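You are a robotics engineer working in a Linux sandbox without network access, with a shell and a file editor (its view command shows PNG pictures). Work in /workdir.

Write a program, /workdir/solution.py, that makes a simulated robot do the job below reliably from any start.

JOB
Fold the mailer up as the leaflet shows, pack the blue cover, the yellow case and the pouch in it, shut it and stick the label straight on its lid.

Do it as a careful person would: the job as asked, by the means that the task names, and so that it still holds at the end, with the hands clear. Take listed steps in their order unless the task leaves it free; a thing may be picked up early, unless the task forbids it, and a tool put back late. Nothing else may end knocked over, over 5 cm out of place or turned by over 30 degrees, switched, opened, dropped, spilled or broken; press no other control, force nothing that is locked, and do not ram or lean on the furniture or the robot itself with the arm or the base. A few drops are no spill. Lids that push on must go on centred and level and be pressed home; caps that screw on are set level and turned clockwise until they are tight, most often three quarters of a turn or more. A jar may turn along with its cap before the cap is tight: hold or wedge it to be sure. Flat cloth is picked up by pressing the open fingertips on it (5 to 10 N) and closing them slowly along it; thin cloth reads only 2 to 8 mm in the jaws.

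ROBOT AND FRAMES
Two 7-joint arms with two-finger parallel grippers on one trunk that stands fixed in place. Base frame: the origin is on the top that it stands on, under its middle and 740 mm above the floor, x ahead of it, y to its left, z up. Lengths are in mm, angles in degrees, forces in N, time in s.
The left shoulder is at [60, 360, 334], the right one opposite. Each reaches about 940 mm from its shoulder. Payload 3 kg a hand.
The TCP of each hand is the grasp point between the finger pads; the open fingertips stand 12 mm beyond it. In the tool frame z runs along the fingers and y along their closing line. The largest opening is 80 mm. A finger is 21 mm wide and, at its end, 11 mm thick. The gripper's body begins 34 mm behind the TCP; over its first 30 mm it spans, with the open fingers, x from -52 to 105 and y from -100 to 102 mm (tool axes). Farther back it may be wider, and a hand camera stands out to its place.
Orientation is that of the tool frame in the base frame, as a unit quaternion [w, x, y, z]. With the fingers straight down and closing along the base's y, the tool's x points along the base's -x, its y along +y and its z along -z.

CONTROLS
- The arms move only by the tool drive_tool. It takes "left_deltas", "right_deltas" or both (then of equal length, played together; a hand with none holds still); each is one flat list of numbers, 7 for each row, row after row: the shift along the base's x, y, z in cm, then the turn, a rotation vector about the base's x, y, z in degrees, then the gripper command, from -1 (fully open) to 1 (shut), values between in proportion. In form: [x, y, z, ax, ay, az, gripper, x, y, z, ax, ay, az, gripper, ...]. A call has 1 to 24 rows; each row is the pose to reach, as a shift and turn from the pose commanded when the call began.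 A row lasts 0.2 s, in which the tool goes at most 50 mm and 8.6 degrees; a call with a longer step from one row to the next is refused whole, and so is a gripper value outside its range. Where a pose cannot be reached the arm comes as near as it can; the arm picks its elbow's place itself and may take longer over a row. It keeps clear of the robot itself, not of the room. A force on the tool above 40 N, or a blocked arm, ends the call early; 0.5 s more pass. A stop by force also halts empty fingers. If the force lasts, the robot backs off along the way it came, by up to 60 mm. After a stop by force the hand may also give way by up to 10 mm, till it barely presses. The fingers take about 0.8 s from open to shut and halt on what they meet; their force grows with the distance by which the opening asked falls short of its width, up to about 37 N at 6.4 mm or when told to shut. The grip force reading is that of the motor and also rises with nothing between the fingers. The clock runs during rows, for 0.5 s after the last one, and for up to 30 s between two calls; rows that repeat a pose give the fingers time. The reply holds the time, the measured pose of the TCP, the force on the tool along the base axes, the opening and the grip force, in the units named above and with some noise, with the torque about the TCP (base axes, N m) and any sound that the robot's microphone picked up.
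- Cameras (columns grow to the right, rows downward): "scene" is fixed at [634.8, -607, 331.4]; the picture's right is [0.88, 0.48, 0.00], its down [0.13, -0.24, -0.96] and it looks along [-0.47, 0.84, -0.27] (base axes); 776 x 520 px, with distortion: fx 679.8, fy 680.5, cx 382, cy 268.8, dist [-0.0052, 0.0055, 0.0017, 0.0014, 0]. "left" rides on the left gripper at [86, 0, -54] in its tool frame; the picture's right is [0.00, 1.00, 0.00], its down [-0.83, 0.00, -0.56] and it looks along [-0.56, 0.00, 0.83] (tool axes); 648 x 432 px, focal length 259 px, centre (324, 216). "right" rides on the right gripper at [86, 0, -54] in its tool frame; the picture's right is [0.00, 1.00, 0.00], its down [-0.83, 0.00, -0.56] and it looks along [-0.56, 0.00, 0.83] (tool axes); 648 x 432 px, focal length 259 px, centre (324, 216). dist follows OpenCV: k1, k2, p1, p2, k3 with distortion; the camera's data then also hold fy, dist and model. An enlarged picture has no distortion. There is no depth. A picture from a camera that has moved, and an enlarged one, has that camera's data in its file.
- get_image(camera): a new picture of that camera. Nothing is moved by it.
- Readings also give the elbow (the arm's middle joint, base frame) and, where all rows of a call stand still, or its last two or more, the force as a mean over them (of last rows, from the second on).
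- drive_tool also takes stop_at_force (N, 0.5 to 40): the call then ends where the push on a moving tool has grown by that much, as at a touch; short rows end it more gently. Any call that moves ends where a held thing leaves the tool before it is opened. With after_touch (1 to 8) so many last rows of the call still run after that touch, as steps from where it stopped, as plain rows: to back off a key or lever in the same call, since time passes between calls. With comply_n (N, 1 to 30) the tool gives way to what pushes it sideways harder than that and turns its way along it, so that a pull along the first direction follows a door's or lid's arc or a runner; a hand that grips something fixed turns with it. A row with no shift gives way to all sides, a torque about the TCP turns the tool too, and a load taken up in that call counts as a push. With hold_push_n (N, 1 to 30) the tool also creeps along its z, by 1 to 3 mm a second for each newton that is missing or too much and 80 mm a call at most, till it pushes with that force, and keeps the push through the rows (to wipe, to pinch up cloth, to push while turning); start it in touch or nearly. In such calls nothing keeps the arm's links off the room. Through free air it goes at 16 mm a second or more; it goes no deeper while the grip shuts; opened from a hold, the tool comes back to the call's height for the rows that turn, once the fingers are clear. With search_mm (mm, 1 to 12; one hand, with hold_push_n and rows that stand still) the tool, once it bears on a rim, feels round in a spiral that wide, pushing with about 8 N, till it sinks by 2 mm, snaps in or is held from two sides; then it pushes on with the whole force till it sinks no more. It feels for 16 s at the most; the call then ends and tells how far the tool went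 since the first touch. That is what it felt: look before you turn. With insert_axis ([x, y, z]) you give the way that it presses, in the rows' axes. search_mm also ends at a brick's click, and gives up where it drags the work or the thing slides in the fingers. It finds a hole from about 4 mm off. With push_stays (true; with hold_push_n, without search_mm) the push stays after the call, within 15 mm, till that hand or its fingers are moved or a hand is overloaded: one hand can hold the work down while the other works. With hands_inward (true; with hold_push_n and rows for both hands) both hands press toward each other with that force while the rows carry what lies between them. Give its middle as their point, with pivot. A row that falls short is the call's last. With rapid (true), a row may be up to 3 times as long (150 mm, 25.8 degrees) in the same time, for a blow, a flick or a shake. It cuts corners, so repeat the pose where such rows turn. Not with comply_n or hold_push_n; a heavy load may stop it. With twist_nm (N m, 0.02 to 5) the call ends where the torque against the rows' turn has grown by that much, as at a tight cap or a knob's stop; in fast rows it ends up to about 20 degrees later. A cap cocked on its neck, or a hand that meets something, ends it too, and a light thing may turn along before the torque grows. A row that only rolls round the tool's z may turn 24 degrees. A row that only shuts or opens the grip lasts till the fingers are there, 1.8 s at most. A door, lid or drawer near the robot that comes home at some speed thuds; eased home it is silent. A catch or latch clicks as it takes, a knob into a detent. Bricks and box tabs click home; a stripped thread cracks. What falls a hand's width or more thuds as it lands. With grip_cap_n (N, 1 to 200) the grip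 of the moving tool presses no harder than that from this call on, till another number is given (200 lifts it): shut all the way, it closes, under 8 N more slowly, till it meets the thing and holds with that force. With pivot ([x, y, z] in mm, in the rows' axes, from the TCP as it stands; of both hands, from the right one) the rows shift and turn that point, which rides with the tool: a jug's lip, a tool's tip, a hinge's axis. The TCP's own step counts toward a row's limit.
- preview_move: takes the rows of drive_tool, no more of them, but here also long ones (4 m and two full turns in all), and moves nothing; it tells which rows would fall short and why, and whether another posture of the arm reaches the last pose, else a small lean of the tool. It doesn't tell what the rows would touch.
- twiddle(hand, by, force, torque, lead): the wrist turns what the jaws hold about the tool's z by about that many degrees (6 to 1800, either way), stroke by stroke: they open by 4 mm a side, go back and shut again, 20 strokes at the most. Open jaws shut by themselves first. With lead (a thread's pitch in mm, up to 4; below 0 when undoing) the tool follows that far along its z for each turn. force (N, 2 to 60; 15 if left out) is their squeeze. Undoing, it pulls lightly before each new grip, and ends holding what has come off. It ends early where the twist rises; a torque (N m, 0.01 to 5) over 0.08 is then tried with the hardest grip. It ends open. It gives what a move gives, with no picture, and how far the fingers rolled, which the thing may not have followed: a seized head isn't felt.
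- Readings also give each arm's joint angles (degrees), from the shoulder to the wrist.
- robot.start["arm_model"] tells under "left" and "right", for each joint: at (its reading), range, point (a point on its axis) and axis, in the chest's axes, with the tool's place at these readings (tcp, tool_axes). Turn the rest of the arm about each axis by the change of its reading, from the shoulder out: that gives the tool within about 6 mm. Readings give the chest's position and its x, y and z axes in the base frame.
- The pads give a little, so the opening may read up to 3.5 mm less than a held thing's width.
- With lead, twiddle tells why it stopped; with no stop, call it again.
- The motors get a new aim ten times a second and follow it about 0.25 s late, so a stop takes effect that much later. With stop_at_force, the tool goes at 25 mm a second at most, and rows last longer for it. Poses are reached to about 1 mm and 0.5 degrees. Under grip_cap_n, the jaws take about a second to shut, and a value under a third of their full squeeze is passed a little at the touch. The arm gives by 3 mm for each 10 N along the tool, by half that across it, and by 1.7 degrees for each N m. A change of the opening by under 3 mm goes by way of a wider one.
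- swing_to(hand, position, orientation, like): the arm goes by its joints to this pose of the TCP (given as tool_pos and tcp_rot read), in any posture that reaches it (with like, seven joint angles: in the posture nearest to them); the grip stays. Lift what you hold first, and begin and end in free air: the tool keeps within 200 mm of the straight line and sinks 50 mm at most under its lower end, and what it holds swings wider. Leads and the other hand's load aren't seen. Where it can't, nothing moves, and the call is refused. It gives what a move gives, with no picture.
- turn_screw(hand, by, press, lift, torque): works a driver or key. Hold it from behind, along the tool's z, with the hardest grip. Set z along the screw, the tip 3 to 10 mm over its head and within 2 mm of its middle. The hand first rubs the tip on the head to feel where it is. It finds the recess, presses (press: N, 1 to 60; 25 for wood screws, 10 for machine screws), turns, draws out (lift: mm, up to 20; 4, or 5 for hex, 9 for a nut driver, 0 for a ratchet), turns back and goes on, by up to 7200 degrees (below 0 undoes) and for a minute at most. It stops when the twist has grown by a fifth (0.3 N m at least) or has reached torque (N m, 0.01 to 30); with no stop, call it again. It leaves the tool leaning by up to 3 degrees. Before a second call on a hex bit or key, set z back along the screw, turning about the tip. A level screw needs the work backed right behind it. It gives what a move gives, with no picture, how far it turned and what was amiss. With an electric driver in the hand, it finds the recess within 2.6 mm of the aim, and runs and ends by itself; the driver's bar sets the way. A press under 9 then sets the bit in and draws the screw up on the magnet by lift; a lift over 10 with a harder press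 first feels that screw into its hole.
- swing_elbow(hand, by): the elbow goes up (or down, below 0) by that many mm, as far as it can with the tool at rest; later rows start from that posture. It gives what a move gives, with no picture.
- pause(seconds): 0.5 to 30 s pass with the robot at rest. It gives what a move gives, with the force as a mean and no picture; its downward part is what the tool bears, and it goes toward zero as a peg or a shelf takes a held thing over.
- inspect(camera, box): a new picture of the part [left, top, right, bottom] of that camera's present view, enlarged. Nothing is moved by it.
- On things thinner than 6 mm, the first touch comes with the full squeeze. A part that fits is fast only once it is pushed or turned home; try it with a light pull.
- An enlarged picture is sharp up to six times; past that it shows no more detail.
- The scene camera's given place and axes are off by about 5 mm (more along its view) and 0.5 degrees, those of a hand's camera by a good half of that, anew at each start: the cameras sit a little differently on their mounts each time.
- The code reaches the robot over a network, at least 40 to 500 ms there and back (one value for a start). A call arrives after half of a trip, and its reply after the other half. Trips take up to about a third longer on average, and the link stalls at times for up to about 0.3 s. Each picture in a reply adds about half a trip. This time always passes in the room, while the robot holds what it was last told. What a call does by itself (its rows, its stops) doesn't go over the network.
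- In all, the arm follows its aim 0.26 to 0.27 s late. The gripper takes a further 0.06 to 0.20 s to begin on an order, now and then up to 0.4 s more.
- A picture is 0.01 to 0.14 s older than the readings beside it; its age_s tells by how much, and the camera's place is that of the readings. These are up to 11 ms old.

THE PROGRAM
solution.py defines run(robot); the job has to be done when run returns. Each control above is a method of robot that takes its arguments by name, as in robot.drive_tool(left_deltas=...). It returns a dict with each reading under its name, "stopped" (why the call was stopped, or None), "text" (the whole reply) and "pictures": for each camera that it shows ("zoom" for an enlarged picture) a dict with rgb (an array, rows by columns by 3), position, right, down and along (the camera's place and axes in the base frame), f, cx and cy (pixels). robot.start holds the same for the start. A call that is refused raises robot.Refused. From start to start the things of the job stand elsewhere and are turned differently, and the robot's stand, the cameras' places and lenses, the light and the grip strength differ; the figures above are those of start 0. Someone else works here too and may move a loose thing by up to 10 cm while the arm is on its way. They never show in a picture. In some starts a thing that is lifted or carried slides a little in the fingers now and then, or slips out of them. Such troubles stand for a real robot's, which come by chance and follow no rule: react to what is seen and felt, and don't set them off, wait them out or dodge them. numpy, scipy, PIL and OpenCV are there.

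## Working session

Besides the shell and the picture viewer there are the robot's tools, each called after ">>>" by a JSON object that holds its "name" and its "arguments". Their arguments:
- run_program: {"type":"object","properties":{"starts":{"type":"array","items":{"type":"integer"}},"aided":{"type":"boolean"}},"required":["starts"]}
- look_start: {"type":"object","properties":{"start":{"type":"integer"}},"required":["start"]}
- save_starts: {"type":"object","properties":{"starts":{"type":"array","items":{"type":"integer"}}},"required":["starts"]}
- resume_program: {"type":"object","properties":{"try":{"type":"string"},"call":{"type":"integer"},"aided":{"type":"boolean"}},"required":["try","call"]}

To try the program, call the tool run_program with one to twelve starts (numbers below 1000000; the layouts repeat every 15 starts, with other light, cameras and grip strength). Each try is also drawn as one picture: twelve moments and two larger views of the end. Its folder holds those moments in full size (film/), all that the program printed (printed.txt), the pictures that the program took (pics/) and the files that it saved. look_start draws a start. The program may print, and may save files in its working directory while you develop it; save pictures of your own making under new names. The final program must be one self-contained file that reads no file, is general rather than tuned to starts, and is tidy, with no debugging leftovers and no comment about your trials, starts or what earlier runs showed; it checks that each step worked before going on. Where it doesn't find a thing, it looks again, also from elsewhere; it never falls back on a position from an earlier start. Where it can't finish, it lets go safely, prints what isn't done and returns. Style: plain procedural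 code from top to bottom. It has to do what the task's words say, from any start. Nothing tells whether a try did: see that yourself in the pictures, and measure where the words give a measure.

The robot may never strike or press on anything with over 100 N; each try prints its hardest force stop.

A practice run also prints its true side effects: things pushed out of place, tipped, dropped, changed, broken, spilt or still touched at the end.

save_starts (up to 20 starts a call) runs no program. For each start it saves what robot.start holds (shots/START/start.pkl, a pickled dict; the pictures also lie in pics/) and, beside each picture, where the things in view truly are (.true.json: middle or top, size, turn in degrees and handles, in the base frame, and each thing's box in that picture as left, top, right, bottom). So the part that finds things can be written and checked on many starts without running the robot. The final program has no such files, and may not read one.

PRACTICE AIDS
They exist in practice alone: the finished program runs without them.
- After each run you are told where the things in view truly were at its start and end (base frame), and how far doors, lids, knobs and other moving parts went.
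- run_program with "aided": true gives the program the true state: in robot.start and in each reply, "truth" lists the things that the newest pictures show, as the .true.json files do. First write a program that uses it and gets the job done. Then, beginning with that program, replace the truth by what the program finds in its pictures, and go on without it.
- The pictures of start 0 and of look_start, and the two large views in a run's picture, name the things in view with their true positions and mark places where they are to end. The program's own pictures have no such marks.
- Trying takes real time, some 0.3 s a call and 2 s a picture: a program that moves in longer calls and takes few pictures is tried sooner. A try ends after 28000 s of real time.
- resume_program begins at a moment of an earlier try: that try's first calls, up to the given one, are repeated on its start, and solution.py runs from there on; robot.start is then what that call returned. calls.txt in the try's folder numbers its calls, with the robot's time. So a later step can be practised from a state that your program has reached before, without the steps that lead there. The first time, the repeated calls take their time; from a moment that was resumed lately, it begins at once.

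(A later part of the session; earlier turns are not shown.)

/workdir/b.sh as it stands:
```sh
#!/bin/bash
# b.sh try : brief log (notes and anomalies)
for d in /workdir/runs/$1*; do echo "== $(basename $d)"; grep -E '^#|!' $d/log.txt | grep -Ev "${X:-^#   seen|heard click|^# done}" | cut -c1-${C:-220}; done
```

>>> {"name": "run_program", "arguments": {"starts": [15,16,17,18,19,20,21,22,23,24,27,29], "aided": true}}

```text
start 15: the program ran to its end; ended at 762 s after 424 calls; force stops 0; side effects: none; picture: runs/067_start15/film.png
truly, at the start (base frame, mm): mailer middle [231.0, 250.0, 2.0], turned 97.0 degrees; blue cover middle [275.0, -148.0, 14.0], turned -94.0 degrees; mailer inside top [227.0, 249.0, 3.0], turned 97.0 degrees; yellow case middle [198.0, -143.0, 14.0], turned -94.0 degrees; pouch middle [126.0, -138.0, 14.0], turned -94.0 degrees; label middle [174.0, 623.0, 75.0], turned 102.0 degrees; mailer left front ear middle [336.0, 131.0, 2.0], turned to -0.0 degrees (shut 90.0, open 0.0); mailer right front ear middle [303.0, 391.0, 2.0], turned to -0.0 degrees (shut 90.0, open 0.0); mailer left inner wall middle [257.0, 42.0, 2.0], turned to 0.0 degrees (shut 90.0, open 0.0); mailer right inner wall middle [205.0, 457.0, 2.0], turned to 0.0 degrees (shut 90.0, open 0.0); mailer left wall top middle [253.0, 76.0, 2.0], turned to 0.0 degrees (shut 90.0, open 0.0); mailer right wall top middle [209.0, 423.0, 2.0], turned to 0.0 degrees (shut 90.0, open 0.0); mailer left outer wall middle [249.0, 111.0, 2.0], turned to -0.0 degrees (shut 90.0, open 0.0); label feeder middle [137.0, 615.0, 38.0], turned 102.0 degrees; mailer right outer wall middle [214.0, 389.0, 2.0], turned to -0.0 degrees (shut 90.0, open 0.0); mailer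 front wall middle [321.0, 261.0, 2.0], turned to 0.0 degrees (shut 90.0, open 0.0)
truly, at the end (base frame, mm): mailer middle [228.0, 121.0, 2.0], turned -6.0 degrees; label middle [252.0, 123.0, 64.0], turned -6.0 degrees
truly, parts that move: mailer left front ear turns from 90 (shut) to 0 (open) degrees: -0 at the start, -0 to 149.6 on the way, 89.5 at the end; mailer right front ear turns from 90 (shut) to 0 (open) degrees: -0 at the start, -0 to 148.2 on the way, 89.9 at the end; mailer left inner wall turns from 90 (shut) to 0 (open) degrees: 0 at the start, -3.4 to 124.3 on the way, 98.3 at the end; mailer right inner wall turns from 90 (shut) to 0 (open) degrees: 0 at the start, 0 to 109.9 on the way, 94.2 at the end; mailer left wall top turns from 90 (shut) to 0 (open) degrees: 0 at the start, 0 to 82.5 on the way, 81 at the end; mailer right wall top turns from 90 (shut) to 0 (open) degrees: 0 at the start, 0 to 89.5 on the way, 85.1 at the end; mailer left outer wall turns from 90 (shut) to 0 (open) degrees: -0 at the start, -0.5 to 90.5 on the way, 89.6 at the end; mailer right outer wall turns from 90 (shut) to 0 (open) degrees: -0 at the start, -0.2 to 90.4 on the way, 89.6 at the end
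ALL DONE

start 16: the program ran to its end; ended at 787 s after 413 calls; force stops 0; side effects: none; picture: runs/067_start16/film.png
truly, at the start (base frame, mm): mailer middle [221.0, 233.0, 2.0], turned 92.0 degrees; blue cover middle [115.0, -141.0, 14.0], turned 93.0 degrees; mailer inside top [217.0, 232.0, 3.0], turned 92.0 degrees; yellow case middle [191.0, -138.0, 14.0], turned 93.0 degrees; pouch middle [264.0, -134.0, 14.0], turned 93.0 degrees; label middle [236.0, 634.0, 75.0], turned 101.0 degrees; mailer right front ear middle [304.0, 367.0, 2.0], turned to -0.0 degrees (shut 90.0, open 0.0); mailer right inner wall middle [212.0, 442.0, 2.0], turned to 0.0 degrees (shut 90.0, open 0.0); mailer right wall top middle [213.0, 407.0, 2.0], turned to 0.0 degrees (shut 90.0, open 0.0); mailer right outer wall middle [215.0, 372.0, 2.0], turned to -0.0 degrees (shut 90.0, open 0.0); label feeder middle [198.0, 627.0, 38.0], turned 101.0 degrees; mailer front wall middle [311.0, 236.0, 2.0], turned to 0.0 degrees (shut 90.0, open 0.0); mailer right back ear middle [126.0, 360.0, 2.0], turned to 0.0 degrees (shut 90.0, open 0.0); mailer left front ear middle [315.0, 105.0, 2.0], turned to -0.0 degrees (shut 90.0, open 0.0); mailer back wall middle [130.0, 229.0, 2.0], turned to -0.0 degrees (shut 90.0, open 0.0)
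truly, at the end (base frame, mm): mailer middle [230.0, 104.0, 2.0], turned -2.0 degrees; label middle [251.0, 109.0, 64.0], turned -4.0 degrees; label feeder middle [198.0, 627.0, 38.0], turned 101.0 degrees
truly, parts that move: mailer right front ear turns from 90 (shut) to 0 (open) degrees: -0 at the start, -0 to 145.3 on the way, 89.7 at the end; mailer right inner wall turns from 90 (shut) to 0 (open) degrees: 0 at the start, 0 to 109.5 on the way, 94.1 at the end; mailer right wall top turns from 90 (shut) to 0 (open) degrees: 0 at the start, 0 to 87.9 on the way, 85.3 at the end; mailer right outer wall turns from 90 (shut) to 0 (open) degrees: -0 at the start, -0 to 90.4 on the way, 89.5 at the end; mailer front wall turns from 90 (shut) to 0 (open) degrees: 0 at the start, -0.4 to 90.3 on the way, 83.7 at the end; mailer right back ear turns from 90 (shut) to 0 (open) degrees: 0 at the start, -9.5 to 126.6 on the way, 89.5 at the end; mailer left front ear turns from 90 (shut) to 0 (open) degrees: -0 at the start, -0 to 149.2 on the way, 89.5 at the end; mailer back wall turns from 90 (shut) to 0 (open) degrees: -0 at the start, -0 to 139.4 on the way, 86.1 at the end
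ALL DONE

start 17: the program ran to its end; ended at 867 s after 425 calls; force stops 0; side effects: none; picture: runs/067_start17/film.png
truly, at the start (base frame, mm): mailer middle [275.0, 225.0, 2.0], turned 102.0 degrees; blue cover middle [180.0, -182.0, 14.0], turned 89.0 degrees; mailer inside top [271.0, 224.0, 3.0], turned 102.0 degrees; yellow case middle [257.0, -183.0, 14.0], turned 89.0 degrees; pouch middle [330.0, -184.0, 14.0], turned 89.0 degrees; label middle [286.0, 633.0, 75.0], turned 123.0 degrees; mailer right front ear middle [334.0, 372.0, 2.0], turned to -0.0 degrees (shut 90.0, open 0.0); label feeder middle [254.0, 612.0, 38.0], turned 123.0 degrees; mailer right inner wall middle [230.0, 429.0, 2.0], turned to 0.0 degrees (shut 90.0, open 0.0); mailer right wall top middle [238.0, 396.0, 2.0], turned to 0.0 degrees (shut 90.0, open 0.0); mailer right outer wall middle [245.0, 362.0, 2.0], turned to -0.0 degrees (shut 90.0, open 0.0); mailer front wall middle [363.0, 244.0, 2.0], turned to 0.0 degrees (shut 90.0, open 0.0); mailer right back ear middle [160.0, 334.0, 2.0], turned to 0.0 degrees (shut 90.0, open 0.0); mailer left front ear middle [390.0, 116.0, 2.0], turned to -0.0 degrees (shut 90.0, open 0.0)
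truly, at the end (base frame, mm): mailer middle [278.0, 113.0, 2.0], turned -6.0 degrees; label middle [296.0, 118.0, 64.0], turned -6.0 degrees; label feeder middle [254.0, 612.0, 38.0], turned 123.0 degrees
truly, parts that move: mailer right front ear turns from 90 (shut) to 0 (open) degrees: -0 at the start, -0 to 145.8 on the way, 89.9 at the end; mailer right inner wall turns from 90 (shut) to 0 (open) degrees: 0 at the start, 0 to 109.5 on the way, 96 at the end; mailer right wall top turns from 90 (shut) to 0 (open) degrees: 0 at the start, 0 to 89.9 on the way, 83.3 at the end; mailer right outer wall turns from 90 (shut) to 0 (open) degrees: -0 at the start, -0 to 90.4 on the way, 89.6 at the end; mailer front wall turns from 90 (shut) to 0 (open) degrees: 0 at the start, -0.3 to 89.8 on the way, 83.5 at the end; mailer right back ear turns from 90 (shut) to 0 (open) degrees: 0 at the start, -12.8 to 140.4 on the way, 89.5 at the end; mailer left front ear turns from 90 (shut) to 0 (open) degrees: -0 at the start, -0 to 148.3 on the way, 89.6 at the end; mailer back wall turns from 90 (shut) to 0 (open) degrees: -0 at the start, -0 to 141 on the way, 88.1 at the end
ALL DONE

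start 18: the program ran to its end; ended at 820 s after 417 calls; force stops 0; side effects: none; picture: runs/067_start18/film.png
truly, at the start (base frame, mm): mailer middle [197.0, 250.0, 2.0], turned 84.0 degrees; blue cover middle [135.0, -125.0, 14.0], turned 89.0 degrees; mailer inside top [193.0, 250.0, 3.0], turned 84.0 degrees; yellow case middle [212.0, -126.0, 14.0], turned 89.0 degrees; pouch middle [285.0, -126.0, 14.0], turned 89.0 degrees; label middle [187.0, 628.0, 75.0], turned 117.0 degrees; mailer right front ear middle [299.0, 372.0, 2.0], turned to -0.0 degrees (shut 90.0, open 0.0); mailer right inner wall middle [218.0, 458.0, 2.0], turned to 0.0 degrees (shut 90.0, open 0.0); mailer right wall top middle [214.0, 424.0, 2.0], turned to 0.0 degrees (shut 90.0, open 0.0); mailer left front ear middle [273.0, 111.0, 2.0], turned to -0.0 degrees (shut 90.0, open 0.0); mailer right outer wall middle [211.0, 389.0, 2.0], turned to -0.0 degrees (shut 90.0, open 0.0); mailer front wall middle [287.0, 241.0, 2.0], turned to 0.0 degrees (shut 90.0, open 0.0); label feeder middle [153.0, 611.0, 38.0], turned 117.0 degrees; mailer left outer wall middle [183.0, 111.0, 2.0], turned to -0.0 degrees (shut 90.0, open 0.0); mailer left wall top middle [180.0, 76.0, 2.0], turned to 0.0 degrees (shut 90.0, open 0.0); mailer right back ear middle [121.0, 389.0, 2.0], turned to 0.0 degrees (shut 90.0, open 0.0)
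truly, at the end (base frame, mm): mailer middle [229.0, 109.0, 2.0], turned -6.0 degrees; label middle [252.0, 116.0, 64.0], turned -5.0 degrees; label feeder middle [153.0, 611.0, 38.0], turned 117.0 degrees
truly, parts that move: mailer right front ear turns from 90 (shut) to 0 (open) degrees: -0 at the start, -0 to 147.7 on the way, 89.8 at the end; mailer right inner wall turns from 90 (shut) to 0 (open) degrees: 0 at the start, 0 to 108.3 on the way, 93.2 at the end; mailer right wall top turns from 90 (shut) to 0 (open) degrees: 0 at the start, 0 to 89 on the way, 86.1 at the end; mailer left front ear turns from 90 (shut) to 0 (open) degrees: -0 at the start, -0.1 to 151.5 on the way, 89.5 at the end; mailer right outer wall turns from 90 (shut) to 0 (open) degrees: -0 at the start, -0 to 90.4 on the way, 89.6 at the end; mailer front wall turns from 90 (shut) to 0 (open) degrees: 0 at the start, -0.3 to 90.5 on the way, 83.8 at the end; mailer left outer wall turns from 90 (shut) to 0 (open) degrees: -0 at the start, -0.3 to 90.4 on the way, 89.6 at the end; mailer left wall top turns from 90 (shut) to 0 (open) degrees: 0 at the start, 0 to 82.3 on the way, 81.6 at the end
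ALL DONE

start 19: the program ran to its end; ended at 86 s after 50 calls; force stops 1, the hardest at 40 N; side effects: none; picture: runs/067_start19/film.png
truly, at the start (base frame, mm): mailer middle [219.0, 200.0, 2.0], turned 59.0 degrees; blue cover middle [314.0, -185.0, 14.0], turned -93.0 degrees; mailer inside top [216.0, 202.0, 3.0], turned 59.0 degrees; yellow case middle [237.0, -181.0, 14.0], turned -93.0 degrees; pouch middle [164.0, -178.0, 14.0], turned -93.0 degrees; label middle [248.0, 559.0, 75.0], turned 105.0 degrees; mailer right inner wall middle [328.0, 379.0, 2.0], turned to 0.0 degrees (shut 90.0, open 0.0); mailer right wall top middle [310.0, 349.0, 2.0], turned to 0.0 degrees (shut 90.0, open 0.0); mailer right front ear middle [364.0, 266.0, 2.0], turned to -0.0 degrees (shut 90.0, open 0.0); mailer right outer wall middle [292.0, 319.0, 2.0], turned to -0.0 degrees (shut 90.0, open 0.0); mailer right back ear middle [211.0, 358.0, 2.0], turned to 0.0 degrees (shut 90.0, open 0.0); label feeder middle [211.0, 549.0, 38.0], turned 105.0 degrees; mailer front wall middle [297.0, 153.0, 2.0], turned to 0.0 degrees (shut 90.0, open 0.0); mailer right lid wing middle [128.0, 396.0, 2.0], turned to 0.0 degrees (shut 90.0, open 0.0); mailer back wall middle [142.0, 247.0, 2.0], turned to -0.0 degrees (shut 90.0, open 0.0); mailer lid middle [66.0, 293.0, 2.0], turned to -0.0 degrees (shut 90.0, open 0.0)
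truly, at the end (base frame, mm): mailer middle [326.0, 204.0, 2.0], turned 87.0 degrees; blue cover middle [314.0, -185.0, 14.0], turned -93.0 degrees; mailer inside top [322.0, 205.0, 3.0], turned 87.0 degrees; yellow case middle [237.0, -181.0, 14.0], turned -93.0 degrees; pouch middle [164.0, -178.0, 14.0], turned -93.0 degrees; label middle [248.0, 559.0, 75.0], turned 105.0 degrees; mailer left front ear middle [407.0, 68.0, 2.0], turned to 0.0 degrees (shut 90.0, open 0.0); mailer front wall middle [416.0, 199.0, 2.0], turned to 0.1 degrees (shut 90.0, open 0.0); mailer left outer wall middle [318.0, 65.0, 2.0], turned to -0.0 degrees (shut 90.0, open 0.0); mailer left wall top middle [316.0, 30.0, 2.0], turned to 0.6 degrees (shut 90.0, open 0.0); mailer left inner wall middle [314.0, -4.0, 2.0], turned to 0.0 degrees (shut 90.0, open 0.0); mailer right front ear middle [422.0, 330.0, 2.0], turned to 0.0 degrees (shut 90.0, open 0.0); mailer left back ear middle [229.0, 78.0, 2.0], turned to 0.1 degrees (shut 90.0, open 0.0); mailer back wall middle [235.0, 210.0, 2.0], turned to 0.0 degrees (shut 90.0, open 0.0); mailer right outer wall middle [334.0, 344.0, 2.0], turned to -0.0 degrees (shut 90.0, open 0.0); mailer right wall top middle [336.0, 379.0, 2.0], turned to 0.0 degrees (shut 90.0, open 0.0)
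truly, parts that move: mailer right inner wall turns from 90 (shut) to 0 (open) degrees: 0 at the start, 0 to 0 on the way, 0 at the end; mailer right wall top turns from 90 (shut) to 0 (open) degrees: 0 at the start, 0 to 0 on the way, 0 at the end; mailer right front ear turns from 90 (shut) to 0 (open) degrees: -0 at the start, -0 to -0 on the way, 0 at the end; mailer right outer wall turns from 90 (shut) to 0 (open) degrees: -0 at the start, -0 to -0 on the way, -0 at the end; mailer right back ear turns from 90 (shut) to 0 (open) degrees: 0 at the start, 0 to 0 on the way, 0 at the end; mailer front wall turns from 90 (shut) to 0 (open) degrees: 0 at the start, 0 to 0.1 on the way, 0.1 at the end; mailer right lid wing turns from 90 (shut) to 0 (open) degrees: 0 at the start, 0 to 0 on the way, 0 at the end; mailer back wall turns from 90 (shut) to 0 (open) degrees: -0 at the start, -0 to -0 on the way, 0 at the end
Could not turn the blank: stopped in row 16 (right hand): the force on the tool passed its limit at 40 N (the readings are from after the stop); the commanded pose is now the measured one.
Could not turn the blank: the hand cannot reach its place.
The left hand could not back off: the hand cannot reach its place.
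Could not turn the blank: the hand cannot reach its place.
Could not turn the blank: the hand cannot reach its place.
The left hand could not back off: the hand cannot reach its place.
The hands could not be cleared: stopped in row 6 (left hand): the arm was blocked (arm near the other arm); the commanded pose is now the measured one.
FAILED turn_blank

start 20: the program ran to its end; ended at 815 s after 414 calls; force stops 0; side effects: none; picture: runs/067_start20/film.png
truly, at the start (base frame, mm): mailer middle [220.0, 238.0, 2.0], turned 102.0 degrees; blue cover middle [107.0, -162.0, 14.0], turned 90.0 degrees; mailer inside top [216.0, 237.0, 3.0], turned 102.0 degrees; yellow case middle [184.0, -163.0, 14.0], turned 90.0 degrees; pouch middle [257.0, -163.0, 14.0], turned 90.0 degrees; label middle [231.0, 586.0, 75.0], turned 60.0 degrees; mailer left front ear middle [336.0, 129.0, 2.0], turned to -0.0 degrees (shut 90.0, open 0.0); mailer left inner wall middle [265.0, 34.0, 2.0], turned to 0.0 degrees (shut 90.0, open 0.0); mailer left wall top middle [258.0, 67.0, 2.0], turned to 0.0 degrees (shut 90.0, open 0.0); mailer left outer wall middle [250.0, 101.0, 2.0], turned to -0.0 degrees (shut 90.0, open 0.0); mailer front wall middle [309.0, 257.0, 2.0], turned to 0.0 degrees (shut 90.0, open 0.0); mailer right front ear middle [279.0, 385.0, 2.0], turned to -0.0 degrees (shut 90.0, open 0.0); label feeder middle [198.0, 605.0, 38.0], turned 60.0 degrees; mailer left back ear middle [161.0, 91.0, 2.0], turned to 0.0 degrees (shut 90.0, open 0.0); mailer right inner wall middle [176.0, 442.0, 2.0], turned to 0.0 degrees (shut 90.0, open 0.0); mailer right wall top middle [183.0, 409.0, 2.0], turned to 0.0 degrees (shut 90.0, open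 0.0)
truly, at the end (base frame, mm): mailer middle [230.0, 107.0, 2.0], turned -7.0 degrees; label middle [250.0, 114.0, 64.0], turned -7.0 degrees; label feeder middle [198.0, 605.0, 38.0], turned 60.0 degrees
truly, parts that move: mailer left front ear turns from 90 (shut) to 0 (open) degrees: -0 at the start, -0 to 147.4 on the way, 89.5 at the end; mailer left inner wall turns from 90 (shut) to 0 (open) degrees: 0 at the start, 0 to 121.2 on the way, 98.7 at the end; mailer left wall top turns from 90 (shut) to 0 (open) degrees: 0 at the start, 0 to 81.5 on the way, 80.6 at the end; mailer left outer wall turns from 90 (shut) to 0 (open) degrees: -0 at the start, -0.2 to 90.5 on the way, 89.6 at the end; mailer front wall turns from 90 (shut) to 0 (open) degrees: 0 at the start, -0.3 to 90.3 on the way, 83.7 at the end; mailer right front ear turns from 90 (shut) to 0 (open) degrees: -0 at the start, -0 to 145.3 on the way, 89.8 at the end; mailer left back ear turns from 90 (shut) to 0 (open) degrees: 0 at the start, -11.3 to 138.5 on the way, 89.5 at the end; mailer right inner wall turns from 90 (shut) to 0 (open) degrees: 0 at the start, 0 to 109.5 on the way, 94.1 at the end
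ALL DONE

start 21: the program ran to its end; ended at 809 s after 420 calls; force stops 0; side effects: none; picture: runs/067_start21/film.png
truly, at the start (base frame, mm): mailer middle [218.0, 275.0, 2.0], turned 71.0 degrees; blue cover middle [127.0, -148.0, 14.0], turned 87.0 degrees; mailer inside top [214.0, 277.0, 3.0], turned 71.0 degrees; yellow case middle [204.0, -151.0, 14.0], turned 87.0 degrees; pouch middle [277.0, -155.0, 14.0], turned 87.0 degrees; label middle [240.0, 579.0, 75.0], turned 66.0 degrees; mailer right inner wall middle [286.0, 473.0, 2.0], turned to 0.0 degrees (shut 90.0, open 0.0); label feeder middle [205.0, 595.0, 38.0], turned 66.0 degrees; mailer right wall top middle [275.0, 441.0, 2.0], turned to 0.0 degrees (shut 90.0, open 0.0); mailer right front ear middle [345.0, 370.0, 2.0], turned to -0.0 degrees (shut 90.0, open 0.0); mailer right outer wall middle [264.0, 408.0, 2.0], turned to -0.0 degrees (shut 90.0, open 0.0); mailer right back ear middle [177.0, 428.0, 2.0], turned to 0.0 degrees (shut 90.0, open 0.0); mailer left front ear middle [260.0, 122.0, 2.0], turned to -0.0 degrees (shut 90.0, open 0.0); mailer front wall middle [304.0, 246.0, 2.0], turned to 0.0 degrees (shut 90.0, open 0.0); mailer right lid wing middle [87.0, 448.0, 2.0], turned to 0.0 degrees (shut 90.0, open 0.0); mailer back wall middle [133.0, 305.0, 2.0], turned to -0.0 degrees (shut 90.0, open 0.0)
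truly, at the end (base frame, mm): mailer middle [228.0, 113.0, 2.0], turned -7.0 degrees; label middle [251.0, 116.0, 64.0], turned -7.0 degrees; label feeder middle [205.0, 595.0, 38.0], turned 66.0 degrees
truly, parts that move: mailer right inner wall turns from 90 (shut) to 0 (open) degrees: 0 at the start, 0 to 109.5 on the way, 97.4 at the end; mailer right wall top turns from 90 (shut) to 0 (open) degrees: 0 at the start, 0 to 87.5 on the way, 81.8 at the end; mailer right front ear turns from 90 (shut) to 0 (open) degrees: -0 at the start, -0 to 147.7 on the way, 89.9 at the end; mailer right outer wall turns from 90 (shut) to 0 (open) degrees: -0 at the start, -0.2 to 90.4 on the way, 89.6 at the end; mailer right back ear turns from 90 (shut) to 0 (open) degrees: 0 at the start, -14.3 to 138.5 on the way, 89.5 at the end; mailer left front ear turns from 90 (shut) to 0 (open) degrees: -0 at the start, -0 to 148.7 on the way, 89.9 at the end; mailer front wall turns from 90 (shut) to 0 (open) degrees: 0 at the start, -0.4 to 91.1 on the way, 83.5 at the end; mailer right lid wing turns from 90 (shut) to 0 (open) degrees: 0 at the start, -2.1 to 151.8 on the way, 89.3 at the end
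ALL DONE

start 22: the program ran to its end; ended at 367 s after 166 calls; force stops 4, the hardest at 49 N; side effects: none; picture: runs/067_start22/film.png
truly, at the start (base frame, mm): mailer middle [210.0, 211.0, 2.0], turned 92.0 degrees; mailer inside top [206.0, 211.0, 3.0], turned 92.0 degrees; pouch middle [322.0, -197.0, 14.0], turned 78.0 degrees; label middle [248.0, 551.0, 75.0], turned 97.0 degrees; label feeder middle [210.0, 546.0, 38.0], turned 97.0 degrees; mailer right front ear middle [295.0, 345.0, 2.0], turned to -0.0 degrees (shut 90.0, open 0.0); mailer right inner wall middle [204.0, 420.0, 2.0], turned to 0.0 degrees (shut 90.0, open 0.0); mailer right wall top middle [205.0, 386.0, 2.0], turned to 0.0 degrees (shut 90.0, open 0.0)
truly, at the end (base frame, mm): mailer middle [386.0, 247.0, 2.0], turned 125.0 degrees; blue cover middle [175.0, -166.0, 14.0], turned 78.0 degrees; mailer inside top [383.0, 244.0, 3.0], turned 125.0 degrees; yellow case middle [250.0, -182.0, 14.0], turned 78.0 degrees; pouch middle [322.0, -197.0, 14.0], turned 78.0 degrees; label middle [248.0, 551.0, 75.0], turned 97.0 degrees; mailer right front ear middle [375.0, 398.0, 26.0], turned to 0.0 degrees (shut 90.0, open 0.0); label feeder middle [210.0, 546.0, 38.0], turned 97.0 degrees; mailer right inner wall middle [268.0, 419.0, 2.0], turned to -0.0 degrees (shut 90.0, open 0.0); mailer right wall top middle [287.0, 391.0, 2.0], turned to -0.0 degrees (shut 90.0, open 0.0); mailer right outer wall middle [307.0, 362.0, 2.0], turned to 0.0 degrees (shut 90.0, open 0.0); mailer front wall middle [450.0, 291.0, 27.0], turned to 53.5 degrees (shut 90.0, open 0.0); mailer right lid wing middle [230.0, 285.0, 112.0], turned to -0.5 degrees (shut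 90.0, open 0.0); mailer right back ear middle [256.0, 316.0, 30.0], turned to -0.7 degrees (shut 90.0, open 0.0); mailer lid middle [299.0, 186.0, 111.0], turned to -14.9 degrees (shut 90.0, open 0.0); mailer left front ear middle [493.0, 191.0, 41.0], turned to 87.8 degrees (shut 90.0, open 0.0)
truly, parts that move: mailer right front ear turns from 90 (shut) to 0 (open) degrees: -0 at the start, -0 to 0.1 on the way, 0 at the end; mailer right inner wall turns from 90 (shut) to 0 (open) degrees: 0 at the start, 0 to 0 on the way, -0 at the end; mailer right wall top turns from 90 (shut) to 0 (open) degrees: 0 at the start, 0 to 0 on the way, -0 at the end; mailer right outer wall turns from 90 (shut) to 0 (open) degrees: -0 at the start, -0.2 to 1 on the way, 0 at the end; mailer front wall turns from 90 (shut) to 0 (open) degrees: 0 at the start, -0.5 to 92.4 on the way, 53.5 at the end; mailer right back ear turns from 90 (shut) to 0 (open) degrees: 0 at the start, -11.7 to 0.1 on the way, -0.7 at the end; mailer back wall turns from 90 (shut) to 0 (open) degrees: -0 at the start, -0.1 to 140.5 on the way, 73.7 at the end; mailer left front ear turns from 90 (shut) to 0 (open) degrees: -0 at the start, -0 to 147.2 on the way, 87.8 at the end
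Could not roll the left wall in: stopped in row 1 (right hand): the force on the tool passed its limit at 40 N (the readings are from after the stop); the commanded pose is now the measured one.
The right hand could not back off: the hand cannot reach its place.
Could not roll the left wall in: stopped in row 10 (right hand): the force on the tool passed its limit at 49 N (the readings are from after the stop); the commanded pose is now the measured one.
The right hand could not back off: the hand cannot reach its place.
Could not roll the left wall in: stopped in row 10 (right hand): the force on the tool passed its limit at 43 N (the readings are from after the stop); the commanded pose is now the measured one.
The right hand could not back off: the hand cannot reach its place.
Could not roll the left wall in: stopped in row 8 (right hand): the force on the tool passed its limit at 42 N (the readings are from after the stop); the commanded pose is now the measured one.
The right hand could not back off: the hand cannot reach its place.
FAILED fold_wall-1

start 23: the program ran to its end; ended at 874 s after 429 calls; force stops 1, the hardest at 40 N; side effects: none; picture: runs/067_start23/film.png
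truly, at the start (base frame, mm): mailer middle [242.0, 245.0, 2.0], turned 103.0 degrees; blue cover middle [115.0, -142.0, 14.0], turned 95.0 degrees; mailer inside top [238.0, 244.0, 3.0], turned 103.0 degrees; yellow case middle [192.0, -134.0, 14.0], turned 95.0 degrees; pouch middle [264.0, -128.0, 14.0], turned 95.0 degrees; label middle [148.0, 624.0, 75.0], turned 63.0 degrees; mailer right front ear middle [300.0, 392.0, 2.0], turned to -0.0 degrees (shut 90.0, open 0.0); mailer front wall middle [330.0, 265.0, 2.0], turned to -0.0 degrees (shut 90.0, open 0.0); mailer right outer wall middle [211.0, 381.0, 2.0], turned to -0.0 degrees (shut 90.0, open 0.0); mailer right wall top middle [204.0, 415.0, 2.0], turned to 0.0 degrees (shut 90.0, open 0.0); mailer right inner wall middle [196.0, 449.0, 2.0], turned to 0.0 degrees (shut 90.0, open 0.0); mailer left front ear middle [358.0, 136.0, 2.0], turned to -0.0 degrees (shut 90.0, open 0.0); mailer left inner wall middle [288.0, 41.0, 2.0], turned to 0.0 degrees (shut 90.0, open 0.0); mailer left wall top middle [281.0, 74.0, 2.0], turned to 0.0 degrees (shut 90.0, open 0.0); mailer left outer wall middle [273.0, 108.0, 2.0], turned to -0.0 degrees (shut 90.0, open 0.0); mailer right back ear middle [126.0, 353.0, 2.0], turned to 0.0 degrees (shut 90.0, open 0.0)
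truly, at the end (base frame, mm): mailer middle [230.0, 102.0, 2.0], turned -14.0 degrees; label middle [256.0, 106.0, 64.0], turned -14.0 degrees; label feeder middle [114.0, 641.0, 38.0], turned 63.0 degrees
truly, parts that move: mailer right front ear turns from 90 (shut) to 0 (open) degrees: -0 at the start, -0 to 145.8 on the way, 89.8 at the end; mailer front wall turns from 90 (shut) to 0 (open) degrees: -0 at the start, -0.2 to 90.5 on the way, 83.6 at the end; mailer right outer wall turns from 90 (shut) to 0 (open) degrees: -0 at the start, -0 to 90.4 on the way, 89.6 at the end; mailer right wall top turns from 90 (shut) to 0 (open) degrees: 0 at the start, 0 to 89.7 on the way, 83.3 at the end; mailer right inner wall turns from 90 (shut) to 0 (open) degrees: 0 at the start, 0 to 109 on the way, 96 at the end; mailer left front ear turns from 90 (shut) to 0 (open) degrees: -0 at the start, -0 to 154.5 on the way, 89.7 at the end; mailer left inner wall turns from 90 (shut) to 0 (open) degrees: 0 at the start, 0 to 121.6 on the way, 96.8 at the end; mailer left wall top turns from 90 (shut) to 0 (open) degrees: 0 at the start, 0 to 83.2 on the way, 82.5 at the end
Could not roll the right wall in: stopped in row 1 (left hand): the force on the tool passed its limit at 40 N (the readings are from after the stop); the commanded pose is now the measured one.
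ALL DONE

start 24: the program ran to its end; ended at 804 s after 415 calls; force stops 0; side effects: none; picture: runs/067_start24/film.png
truly, at the start (base frame, mm): mailer middle [244.0, 242.0, 2.0], turned 92.0 degrees; blue cover middle [112.0, -153.0, 14.0], turned 89.0 degrees; mailer inside top [240.0, 242.0, 3.0], turned 92.0 degrees; yellow case middle [189.0, -154.0, 14.0], turned 89.0 degrees; pouch middle [262.0, -155.0, 14.0], turned 89.0 degrees; label middle [241.0, 575.0, 75.0], turned 90.0 degrees; mailer right front ear middle [327.0, 377.0, 2.0], turned to -0.0 degrees (shut 90.0, open 0.0); mailer right inner wall middle [235.0, 451.0, 2.0], turned to 0.0 degrees (shut 90.0, open 0.0); mailer right wall top middle [236.0, 417.0, 2.0], turned to 0.0 degrees (shut 90.0, open 0.0); label feeder middle [203.0, 575.0, 38.0], turned 90.0 degrees; mailer right outer wall middle [238.0, 382.0, 2.0], turned to -0.0 degrees (shut 90.0, open 0.0); mailer right back ear middle [149.0, 370.0, 2.0], turned to 0.0 degrees (shut 90.0, open 0.0); mailer front wall middle [334.0, 246.0, 2.0], turned to -0.0 degrees (shut 90.0, open 0.0); mailer back wall middle [153.0, 239.0, 2.0], turned to -0.0 degrees (shut 90.0, open 0.0); mailer left front ear middle [338.0, 115.0, 2.0], turned to -0.0 degrees (shut 90.0, open 0.0); mailer lid middle [64.0, 235.0, 2.0], turned to -0.0 degrees (shut 90.0, open 0.0)
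truly, at the end (base frame, mm): mailer middle [228.0, 109.0, 2.0], turned -4.0 degrees; label middle [249.0, 111.0, 64.0], turned -5.0 degrees; label feeder middle [203.0, 575.0, 38.0], turned 90.0 degrees
truly, parts that move: mailer right front ear turns from 90 (shut) to 0 (open) degrees: -0 at the start, -0 to 142.9 on the way, 89.8 at the end; mailer right inner wall turns from 90 (shut) to 0 (open) degrees: 0 at the start, 0 to 110.1 on the way, 94.9 at the end; mailer right wall top turns from 90 (shut) to 0 (open) degrees: 0 at the start, 0 to 89.1 on the way, 84.4 at the end; mailer right outer wall turns from 90 (shut) to 0 (open) degrees: -0 at the start, -0 to 90.4 on the way, 89.6 at the end; mailer right back ear turns from 90 (shut) to 0 (open) degrees: 0 at the start, -11.5 to 132.9 on the way, 89.5 at the end; mailer front wall turns from 90 (shut) to 0 (open) degrees: -0 at the start, -0.3 to 90.1 on the way, 83.6 at the end; mailer back wall turns from 90 (shut) to 0 (open) degrees: -0 at the start, -0 to 140.4 on the way, 87.3 at the end; mailer left front ear turns from 90 (shut) to 0 (open) degrees: -0 at the start, -0 to 147.5 on the way, 89.5 at the end
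ALL DONE

start 27: the program ran to its end; ended at 842 s after 438 calls; force stops 0; side effects: none; picture: runs/067_start27/film.png
truly, at the start (base frame, mm): mailer middle [209.0, 259.0, 2.0], turned 81.0 degrees; blue cover middle [170.0, -76.0, 14.0], turned -1.0 degrees; mailer inside top [205.0, 259.0, 3.0], turned 81.0 degrees; yellow case middle [168.0, -153.0, 14.0], turned -1.0 degrees; pouch middle [167.0, -226.0, 14.0], turned -1.0 degrees; label middle [222.0, 616.0, 75.0], turned 68.0 degrees; mailer right front ear middle [318.0, 374.0, 2.0], turned to -0.0 degrees (shut 90.0, open 0.0); mailer right outer wall middle [232.0, 397.0, 2.0], turned to -0.0 degrees (shut 90.0, open 0.0); mailer right wall top middle [237.0, 431.0, 2.0], turned to 0.0 degrees (shut 90.0, open 0.0); mailer right inner wall middle [243.0, 465.0, 2.0], turned to 0.0 degrees (shut 90.0, open 0.0); mailer front wall middle [298.0, 244.0, 2.0], turned to 0.0 degrees (shut 90.0, open 0.0); mailer right back ear middle [142.0, 402.0, 2.0], turned to 0.0 degrees (shut 90.0, open 0.0); label feeder middle [187.0, 631.0, 38.0], turned 68.0 degrees; mailer back wall middle [120.0, 273.0, 2.0], turned to -0.0 degrees (shut 90.0, open 0.0); mailer left front ear middle [276.0, 115.0, 2.0], turned to -0.0 degrees (shut 90.0, open 0.0)
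truly, at the end (base frame, mm): mailer middle [228.0, 128.0, 2.0], turned -5.0 degrees; label middle [252.0, 132.0, 64.0], turned -5.0 degrees; label feeder middle [187.0, 631.0, 38.0], turned 68.0 degrees
truly, parts that move: mailer right front ear turns from 90 (shut) to 0 (open) degrees: -0 at the start, -0 to 145.3 on the way, 89.9 at the end; mailer right outer wall turns from 90 (shut) to 0 (open) degrees: -0 at the start, -0.5 to 90.4 on the way, 89.6 at the end; mailer right wall top turns from 90 (shut) to 0 (open) degrees: 0 at the start, 0 to 89.3 on the way, 83 at the end; mailer right inner wall turns from 90 (shut) to 0 (open) degrees: 0 at the start, 0 to 108.8 on the way, 96.3 at the end; mailer front wall turns from 90 (shut) to 0 (open) degrees: 0 at the start, -0.3 to 90.3 on the way, 83.6 at the end; mailer right back ear turns from 90 (shut) to 0 (open) degrees: 0 at the start, -12.9 to 133.1 on the way, 89.5 at the end; mailer back wall turns from 90 (shut) to 0 (open) degrees: -0 at the start, -0.1 to 141.1 on the way, 91.2 at the end; mailer left front ear turns from 90 (shut) to 0 (open) degrees: -0 at the start, -0 to 152.9 on the way, 89.8 at the end
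Could not pack the pouch: the pouch is not between the fingers.
ALL DONE

start 29: the program ran to its end; ended at 798 s after 422 calls; force stops 0; side effects: none; picture: runs/067_start29/film.png
truly, at the start (base frame, mm): mailer middle [244.0, 265.0, 2.0], turned 83.0 degrees; blue cover middle [178.0, -57.0, 14.0], turned -1.0 degrees; mailer inside top [240.0, 265.0, 3.0], turned 83.0 degrees; yellow case middle [176.0, -134.0, 14.0], turned -1.0 degrees; pouch middle [175.0, -207.0, 14.0], turned -1.0 degrees; label middle [182.0, 613.0, 75.0], turned 68.0 degrees; mailer right inner wall middle [269.0, 472.0, 2.0], turned to 0.0 degrees (shut 90.0, open 0.0); mailer right wall top middle [265.0, 438.0, 2.0], turned to 0.0 degrees (shut 90.0, open 0.0); mailer right front ear middle [348.0, 384.0, 2.0], turned to -0.0 degrees (shut 90.0, open 0.0); mailer right outer wall middle [261.0, 404.0, 2.0], turned to -0.0 degrees (shut 90.0, open 0.0); label feeder middle [147.0, 627.0, 38.0], turned 68.0 degrees; mailer right back ear middle [171.0, 406.0, 2.0], turned to 0.0 degrees (shut 90.0, open 0.0); mailer front wall middle [334.0, 254.0, 2.0], turned to -0.0 degrees (shut 90.0, open 0.0); mailer right lid wing middle [80.0, 406.0, 2.0], turned to 0.0 degrees (shut 90.0, open 0.0); mailer left front ear middle [317.0, 124.0, 2.0], turned to -0.0 degrees (shut 90.0, open 0.0); mailer back wall middle [154.0, 276.0, 2.0], turned to -0.0 degrees (shut 90.0, open 0.0)
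truly, at the end (base frame, mm): mailer middle [228.0, 121.0, 2.0], turned -5.0 degrees; label middle [250.0, 125.0, 64.0], turned -6.0 degrees; label feeder middle [147.0, 627.0, 38.0], turned 68.0 degrees
truly, parts that move: mailer right inner wall turns from 90 (shut) to 0 (open) degrees: 0 at the start, 0 to 109.6 on the way, 93.3 at the end; mailer right wall top turns from 90 (shut) to 0 (open) degrees: 0 at the start, 0 to 89.2 on the way, 86 at the end; mailer right front ear turns from 90 (shut) to 0 (open) degrees: -0 at the start, -0 to 146.6 on the way, 89.9 at the end; mailer right outer wall turns from 90 (shut) to 0 (open) degrees: -0 at the start, -0.3 to 90.4 on the way, 89.6 at the end; mailer right back ear turns from 90 (shut) to 0 (open) degrees: 0 at the start, -9.9 to 129.5 on the way, 89.5 at the end; mailer front wall turns from 90 (shut) to 0 (open) degrees: -0 at the start, -0.1 to 89.9 on the way, 83.7 at the end; mailer right lid wing turns from 90 (shut) to 0 (open) degrees: 0 at the start, -9.8 to 148.2 on the way, 89.1 at the end; mailer left front ear turns from 90 (shut) to 0 (open) degrees: -0 at the start, -0 to 146.1 on the way, 89.5 at the end
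ALL DONE
```

```bash
cd /workdir; X='^#   seen|heard click|^# done|NOTSEEN.*(find_item|fit_label)|OFF.*rbe|OFF.*lbe|PRINT|preview' C=200 ./b.sh 067 | sed 's/stopped in row/row/; s/the force on the tool passed its limit/F/; s/(the readings.*//'; echo; sed 's/!STOP.*measured one/!STOP/' runs/067_start19/log.txt | cut -c1-230 | sed -n 14,70p
```

```text
== 067_start15
== 067_start16
#  OFF [343]  seen 0.6s mailer x299.4(-1.6) y108.0(+2.0) yaw-3.9(+0.1) l87.6(-8.7)
== 067_start17
#  NOTSEEN [123] 1.6s find_mailer ((),) 
#  OFF [198]  seen 0.2s mailer x363.7(+3.7) y141.7(-1.3) yaw48.7(+0.7)
#  OFF [214]  seen 2.4s mailer x385.9(+0.9) y252.5(+3.5) yaw112.1(+0.1) l-15.5(?) lwg90.1(-1.8)
#  OFF [375]  seen 2.5s mailer x346.4(-5.6) y109.5(-2.5) yaw-5.4(+0.6)
#  OFF [385]  seen 2.7s mailer x336.8(-15.2) y107.9(+1.9) yaw-5.8(+0.2)
#  OFF [414]  seen 0.2s mailer x339.1(-12.9) y106.7(+0.7) yaw-6.0(+0.0)
== 067_start18
== 067_start19
[25 t43] drag_blank:728 |R 198,76,15 F0,0,1 w0.0 !STOP row 16 (right hand): F at 40 N 
#  JUMP 49 [28]  seen 1.1s mailer x267.3(+0.3) y204.1(+0.1) yaw71.2(+0.2)
# REFUSED swing_to pinch_corner:739 it found no way there; nothing moved
[40 t70] pinch_corner:740 |L 470,103,18 F0,1,0 w29.8 !REACH q42,92,-9,31,-10,145,-108 left hand out of reach, approached as far as the arm can: row 3 (row 3: the arm is stretched; short by 18.0 mm and
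[41 t72] back_off:1259 |L 471,103,18 F0,0,-1 w55.1 !REACH q42,95,-11,26,-10,148,-109 left hand out of reach, approached as far as the arm can: row 4 (row 4: the arm is stretched; short by 29.0 mm and 
[42 t74] watch_blank:701 |R 332,-4,251 F-0,-0,-0 w0.0 !REACH q7,-15,46,143,14,49,-48 right hand out of reach, approached as far as the arm can: row 3 (row 3: the arm would meet the other arm; short by
[44 t77] watch_blank:701 |R 335,11,272 F0,-0,-0 w0.0 !REACH q6,-15,47,140,14,52,-47 right hand out of reach, approached as far as the arm can: row 3 (row 3: the arm would meet the other arm; short by 
# FAILED turn_blank from 19
[46 t82] back_off:1259 |L 472,102,19 F-1,0,-0 w79.9 !REACH q43,94,-14,27,-7,147,-110 left hand out of reach, approached as far as the arm can: row 4 (row 4: the arm is stretched; short by 31.0 mm and 
[48 t86] let_go:1273 |L 470,103,163 F-0,-0,0 w79.9 !STOP row 6 (left hand): the arm was blocked (arm near the other arm); the commanded pose is now the measured one !REACH q40,63,-3,62,-16,
== 067_start20
== 067_start21
#  JUMP 25 [28]  seen 1.5s mailer x275.5(+0.5) y252.0(+1.0) yaw85.5(-0.5)
#  OFF [209]  seen 0.6s mailer x334.9(+1.9) y252.0(+3.0) yaw111.7(-0.3) l-16.8(?) lwg90.1(-1.9)
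#  OFF [380]  seen 0.2s mailer x302.7(+1.7) y109.8(+5.8) yaw-7.4(+0.6)
== 067_start22
[123 t266] latch_wall:907 |R 375,135,30 F-1,-3,1 w8.8 !STOP row 1 (right hand): F at 40 N 
[124 t269] back_off:1259 |R 374,134,162 F-0,-0,-1 w39.9 !REACH q16,26,43,119,-25,44,-111 right hand out of reach, approached as far as the arm can: row 7 (row 7: the arm would meet the other arm; shor
[136 t296] roll_wall:895 |l F0,1,7 |R 450,187,76 F-0,0,6 w49.8 !STOP row 10 (right hand): F at 49 N 
[137 t298] back_off:1259 |l F-1,-0,5 |R 452,180,127 F-1,1,0 w67.4 !REACH q16,43,42,101,-33,46,-136 right hand out of reach, approached as far as the arm can: row 5 (row 5: the arm would meet the other
[147 t322] roll_wall:895 |R 451,180,70 F1,0,1 w46.2 !STOP row 10 (right hand): F at 43 N 
[148 t324] back_off:1259 |R 454,176,129 F0,1,0 w67.0 !REACH q17,43,42,100,-34,48,-135 right hand out of reach, approached as far as the arm can: row 6 (row 6: the arm would meet the other arm; short b
[158 t347] roll_wall:895 |R 453,178,74 F1,-1,4 w50.5 !STOP row 8 (right hand): F at 42 N 
[159 t349] back_off:1259 |R 456,170,135 F1,-0,1 w67.2 !REACH q9,44,47,104,-31,43,-140 right hand out of reach, approached as far as the arm can: row 6 (row 6: the arm would meet the other arm; short b
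# FAILED fold_wall-1 from 108
== 067_start23
[157 t366] latch_wall:907 |L 349,228,34 F5,9,3 w9.3 |r F-3,-7,2 !STOP row 1 (left hand): F at 40 N 
#  JUMP 30 [389]  seen 2.6s mailer x302.0(+0.0) y84.7(+1.7) yaw-13.5(-0.5)
== 067_start24
== 067_start27
== 067_start29
#  NOTSEEN [122] 1.5s find_mailer ((),) 

[18] look right survey:689   M219,200,59
#   seen 4.0s blank x219.3(+0.3) y200.6(+0.6) yaw58.7(-0.3)
#   seen 1.9s tray [ 240. -175.   87.] true [ 242. -182.    6.] y-93 t0
#   seen 1.1s label [247.4 559.9  15.1] true [248. 559.  75.] y105 t0
#   seen 0.0s edge 399.0 true 
# done survey from 0 t25 M219,200,59 
[20 t34] watch_blank:701 |R 229,10,252 F1,-0,0 w0.0   M219,200,59 
[21] look right watch_blank:702   M219,200,59
#   seen 0.1s mailer x218.9(-0.1) y200.3(+0.3) yaw58.7(-0.3)
[23 t38] drag_blank:725 |R 120,91,20 F0,-0,-0 w0.0   M219,200,59 
[24 t39] drag_blank:726 |R 119,92,15 F0,-1,0 w0.0 touch   M219,200,59 
[25 t43] drag_blank:728 |R 198,76,15 F0,0,1 w0.0 !STOP   M267,203,71 
# PRINT Could not turn the blank: stopped in row 16 (right hand): the force on the tool passed its limit at 40 N (the readings are from after the stop); the commanded pose is now the measured one.
[26 t46] back_off:1259 |R 198,75,201 F1,0,-0 w39.9   M267,204,71 
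[27 t47] watch_blank:701 |R 228,9,250 F0,-0,-1 w0.0   M267,204,71 
[28] look right watch_blank:702   M267,204,71
#  JUMP 49 [28]  seen 1.1s mailer x267.3(+0.3) y204.1(+0.1) yaw71.2(+0.2)
[30 t52] drag_blank:725 |R 194,75,20 F-0,-0,-0 w0.0   M267,204,71 
[31 t53] drag_blank:726 |R 195,76,15 F-0,-0,1 w0.0 touch   M267,203,71 
[32 t57] drag_blank:728 |R 295,61,15 F-4,1,11 w0.0   M326,205,87 
[33 t58] drag_blank:729 |R 297,62,62 F-0,-0,0 w0.0   M326,204,87 
[34 t60] watch_blank:701 |R 331,13,247 F-1,0,1 w0.0   M326,204,87 
[35] look right watch_blank:702   M326,204,87
#   seen 0.1s mailer x325.8(-0.2) y204.9(+0.9) yaw86.5(-0.5)
[37 t62] turn_blank:755 |R 317,-71,258 F0,0,1 w0.0   M326,204,87 
[38 t64] pinch_corner:738 |L 450,560,260 F0,-0,0 w29.8   M326,204,87 
# REFUSED swing_to pinch_corner:739 it found no way there; nothing moved
[39 t68] pinch_corner:739 |L 471,99,122 F0,0,0 w29.8   M326,204,87 
[40 t70] pinch_corner:740 |L 470,103,18 F0,1,0 w29.8 !REACH q42,92,-9,31,-10,145,-108 left hand out of reach, approached as far as the arm can: row 3 (row 3: the arm is stretched; short by 18.0 mm and 0.0 d   M326,204,87 
# PRINT Could not turn the blank: the hand cannot reach its place.
[41 t72] back_off:1259 |L 471,103,18 F0,0,-1 w55.1 !REACH q42,95,-11,26,-10,148,-109 left hand out of reach, approached as far as the arm can: row 4 (row 4: the arm is stretched; short by 29.0 mm and 0.0 d   M326,204,87 
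# PRINT The left hand could not back off: the hand cannot reach its place.
[42 t74] watch_blank:701 |R 332,-4,251 F-0,-0,-0 w0.0 !REACH q7,-15,46,143,14,49,-48 right hand out of reach, approached as far as the arm can: row 3 (row 3: the arm would meet the other arm; short by 19.0   M326,204,87 
# PRINT Could not turn the blank: the hand cannot reach its place.
[43 t76] back_off:1259 |R 331,-5,332 F-0,0,0 w40.0   M326,204,87 
[44 t77] watch_blank:701 |R 335,11,272 F0,-0,-0 w0.0 !REACH q6,-15,47,140,14,52,-47 right hand out of reach, approached as far as the arm can: row 3 (row 3: the arm would meet the other arm; short by 23.0   M326,204,87 
# PRINT Could not turn the blank: the hand cannot reach its place.
[45 t79] back_off:1259 |R 336,10,354 F-1,0,-1 w39.9   M326,204,87 
# FAILED turn_blank from 19
[46 t82] back_off:1259 |L 472,102,19 F-1,0,-0 w79.9 !REACH q43,94,-14,27,-7,147,-110 left hand out of reach, approached as far as the arm can: row 4 (row 4: the arm is stretched; short by 31.0 mm and 0.0 d   M326,204,87 
# PRINT The left hand could not back off: the hand cannot reach its place.
[47 t84] back_off:1259 |R 335,10,433 F-0,0,0 w65.1   M326,204,87 
[48 t86] let_go:1273 |L 470,103,163 F-0,-0,0 w79.9 !STOP !REACH q40,63,-3,62,-16,143,-105 left hand out of reach, approached as far as the arm can: row 5 (row 5: the arm would meet the other arm; short by 38.0    M326,204,87 
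# PRINT The hands could not be cleared: stopped in row 6 (left hand): the arm was blocked (arm near the other arm); the commanded pose is now the measured one.
```

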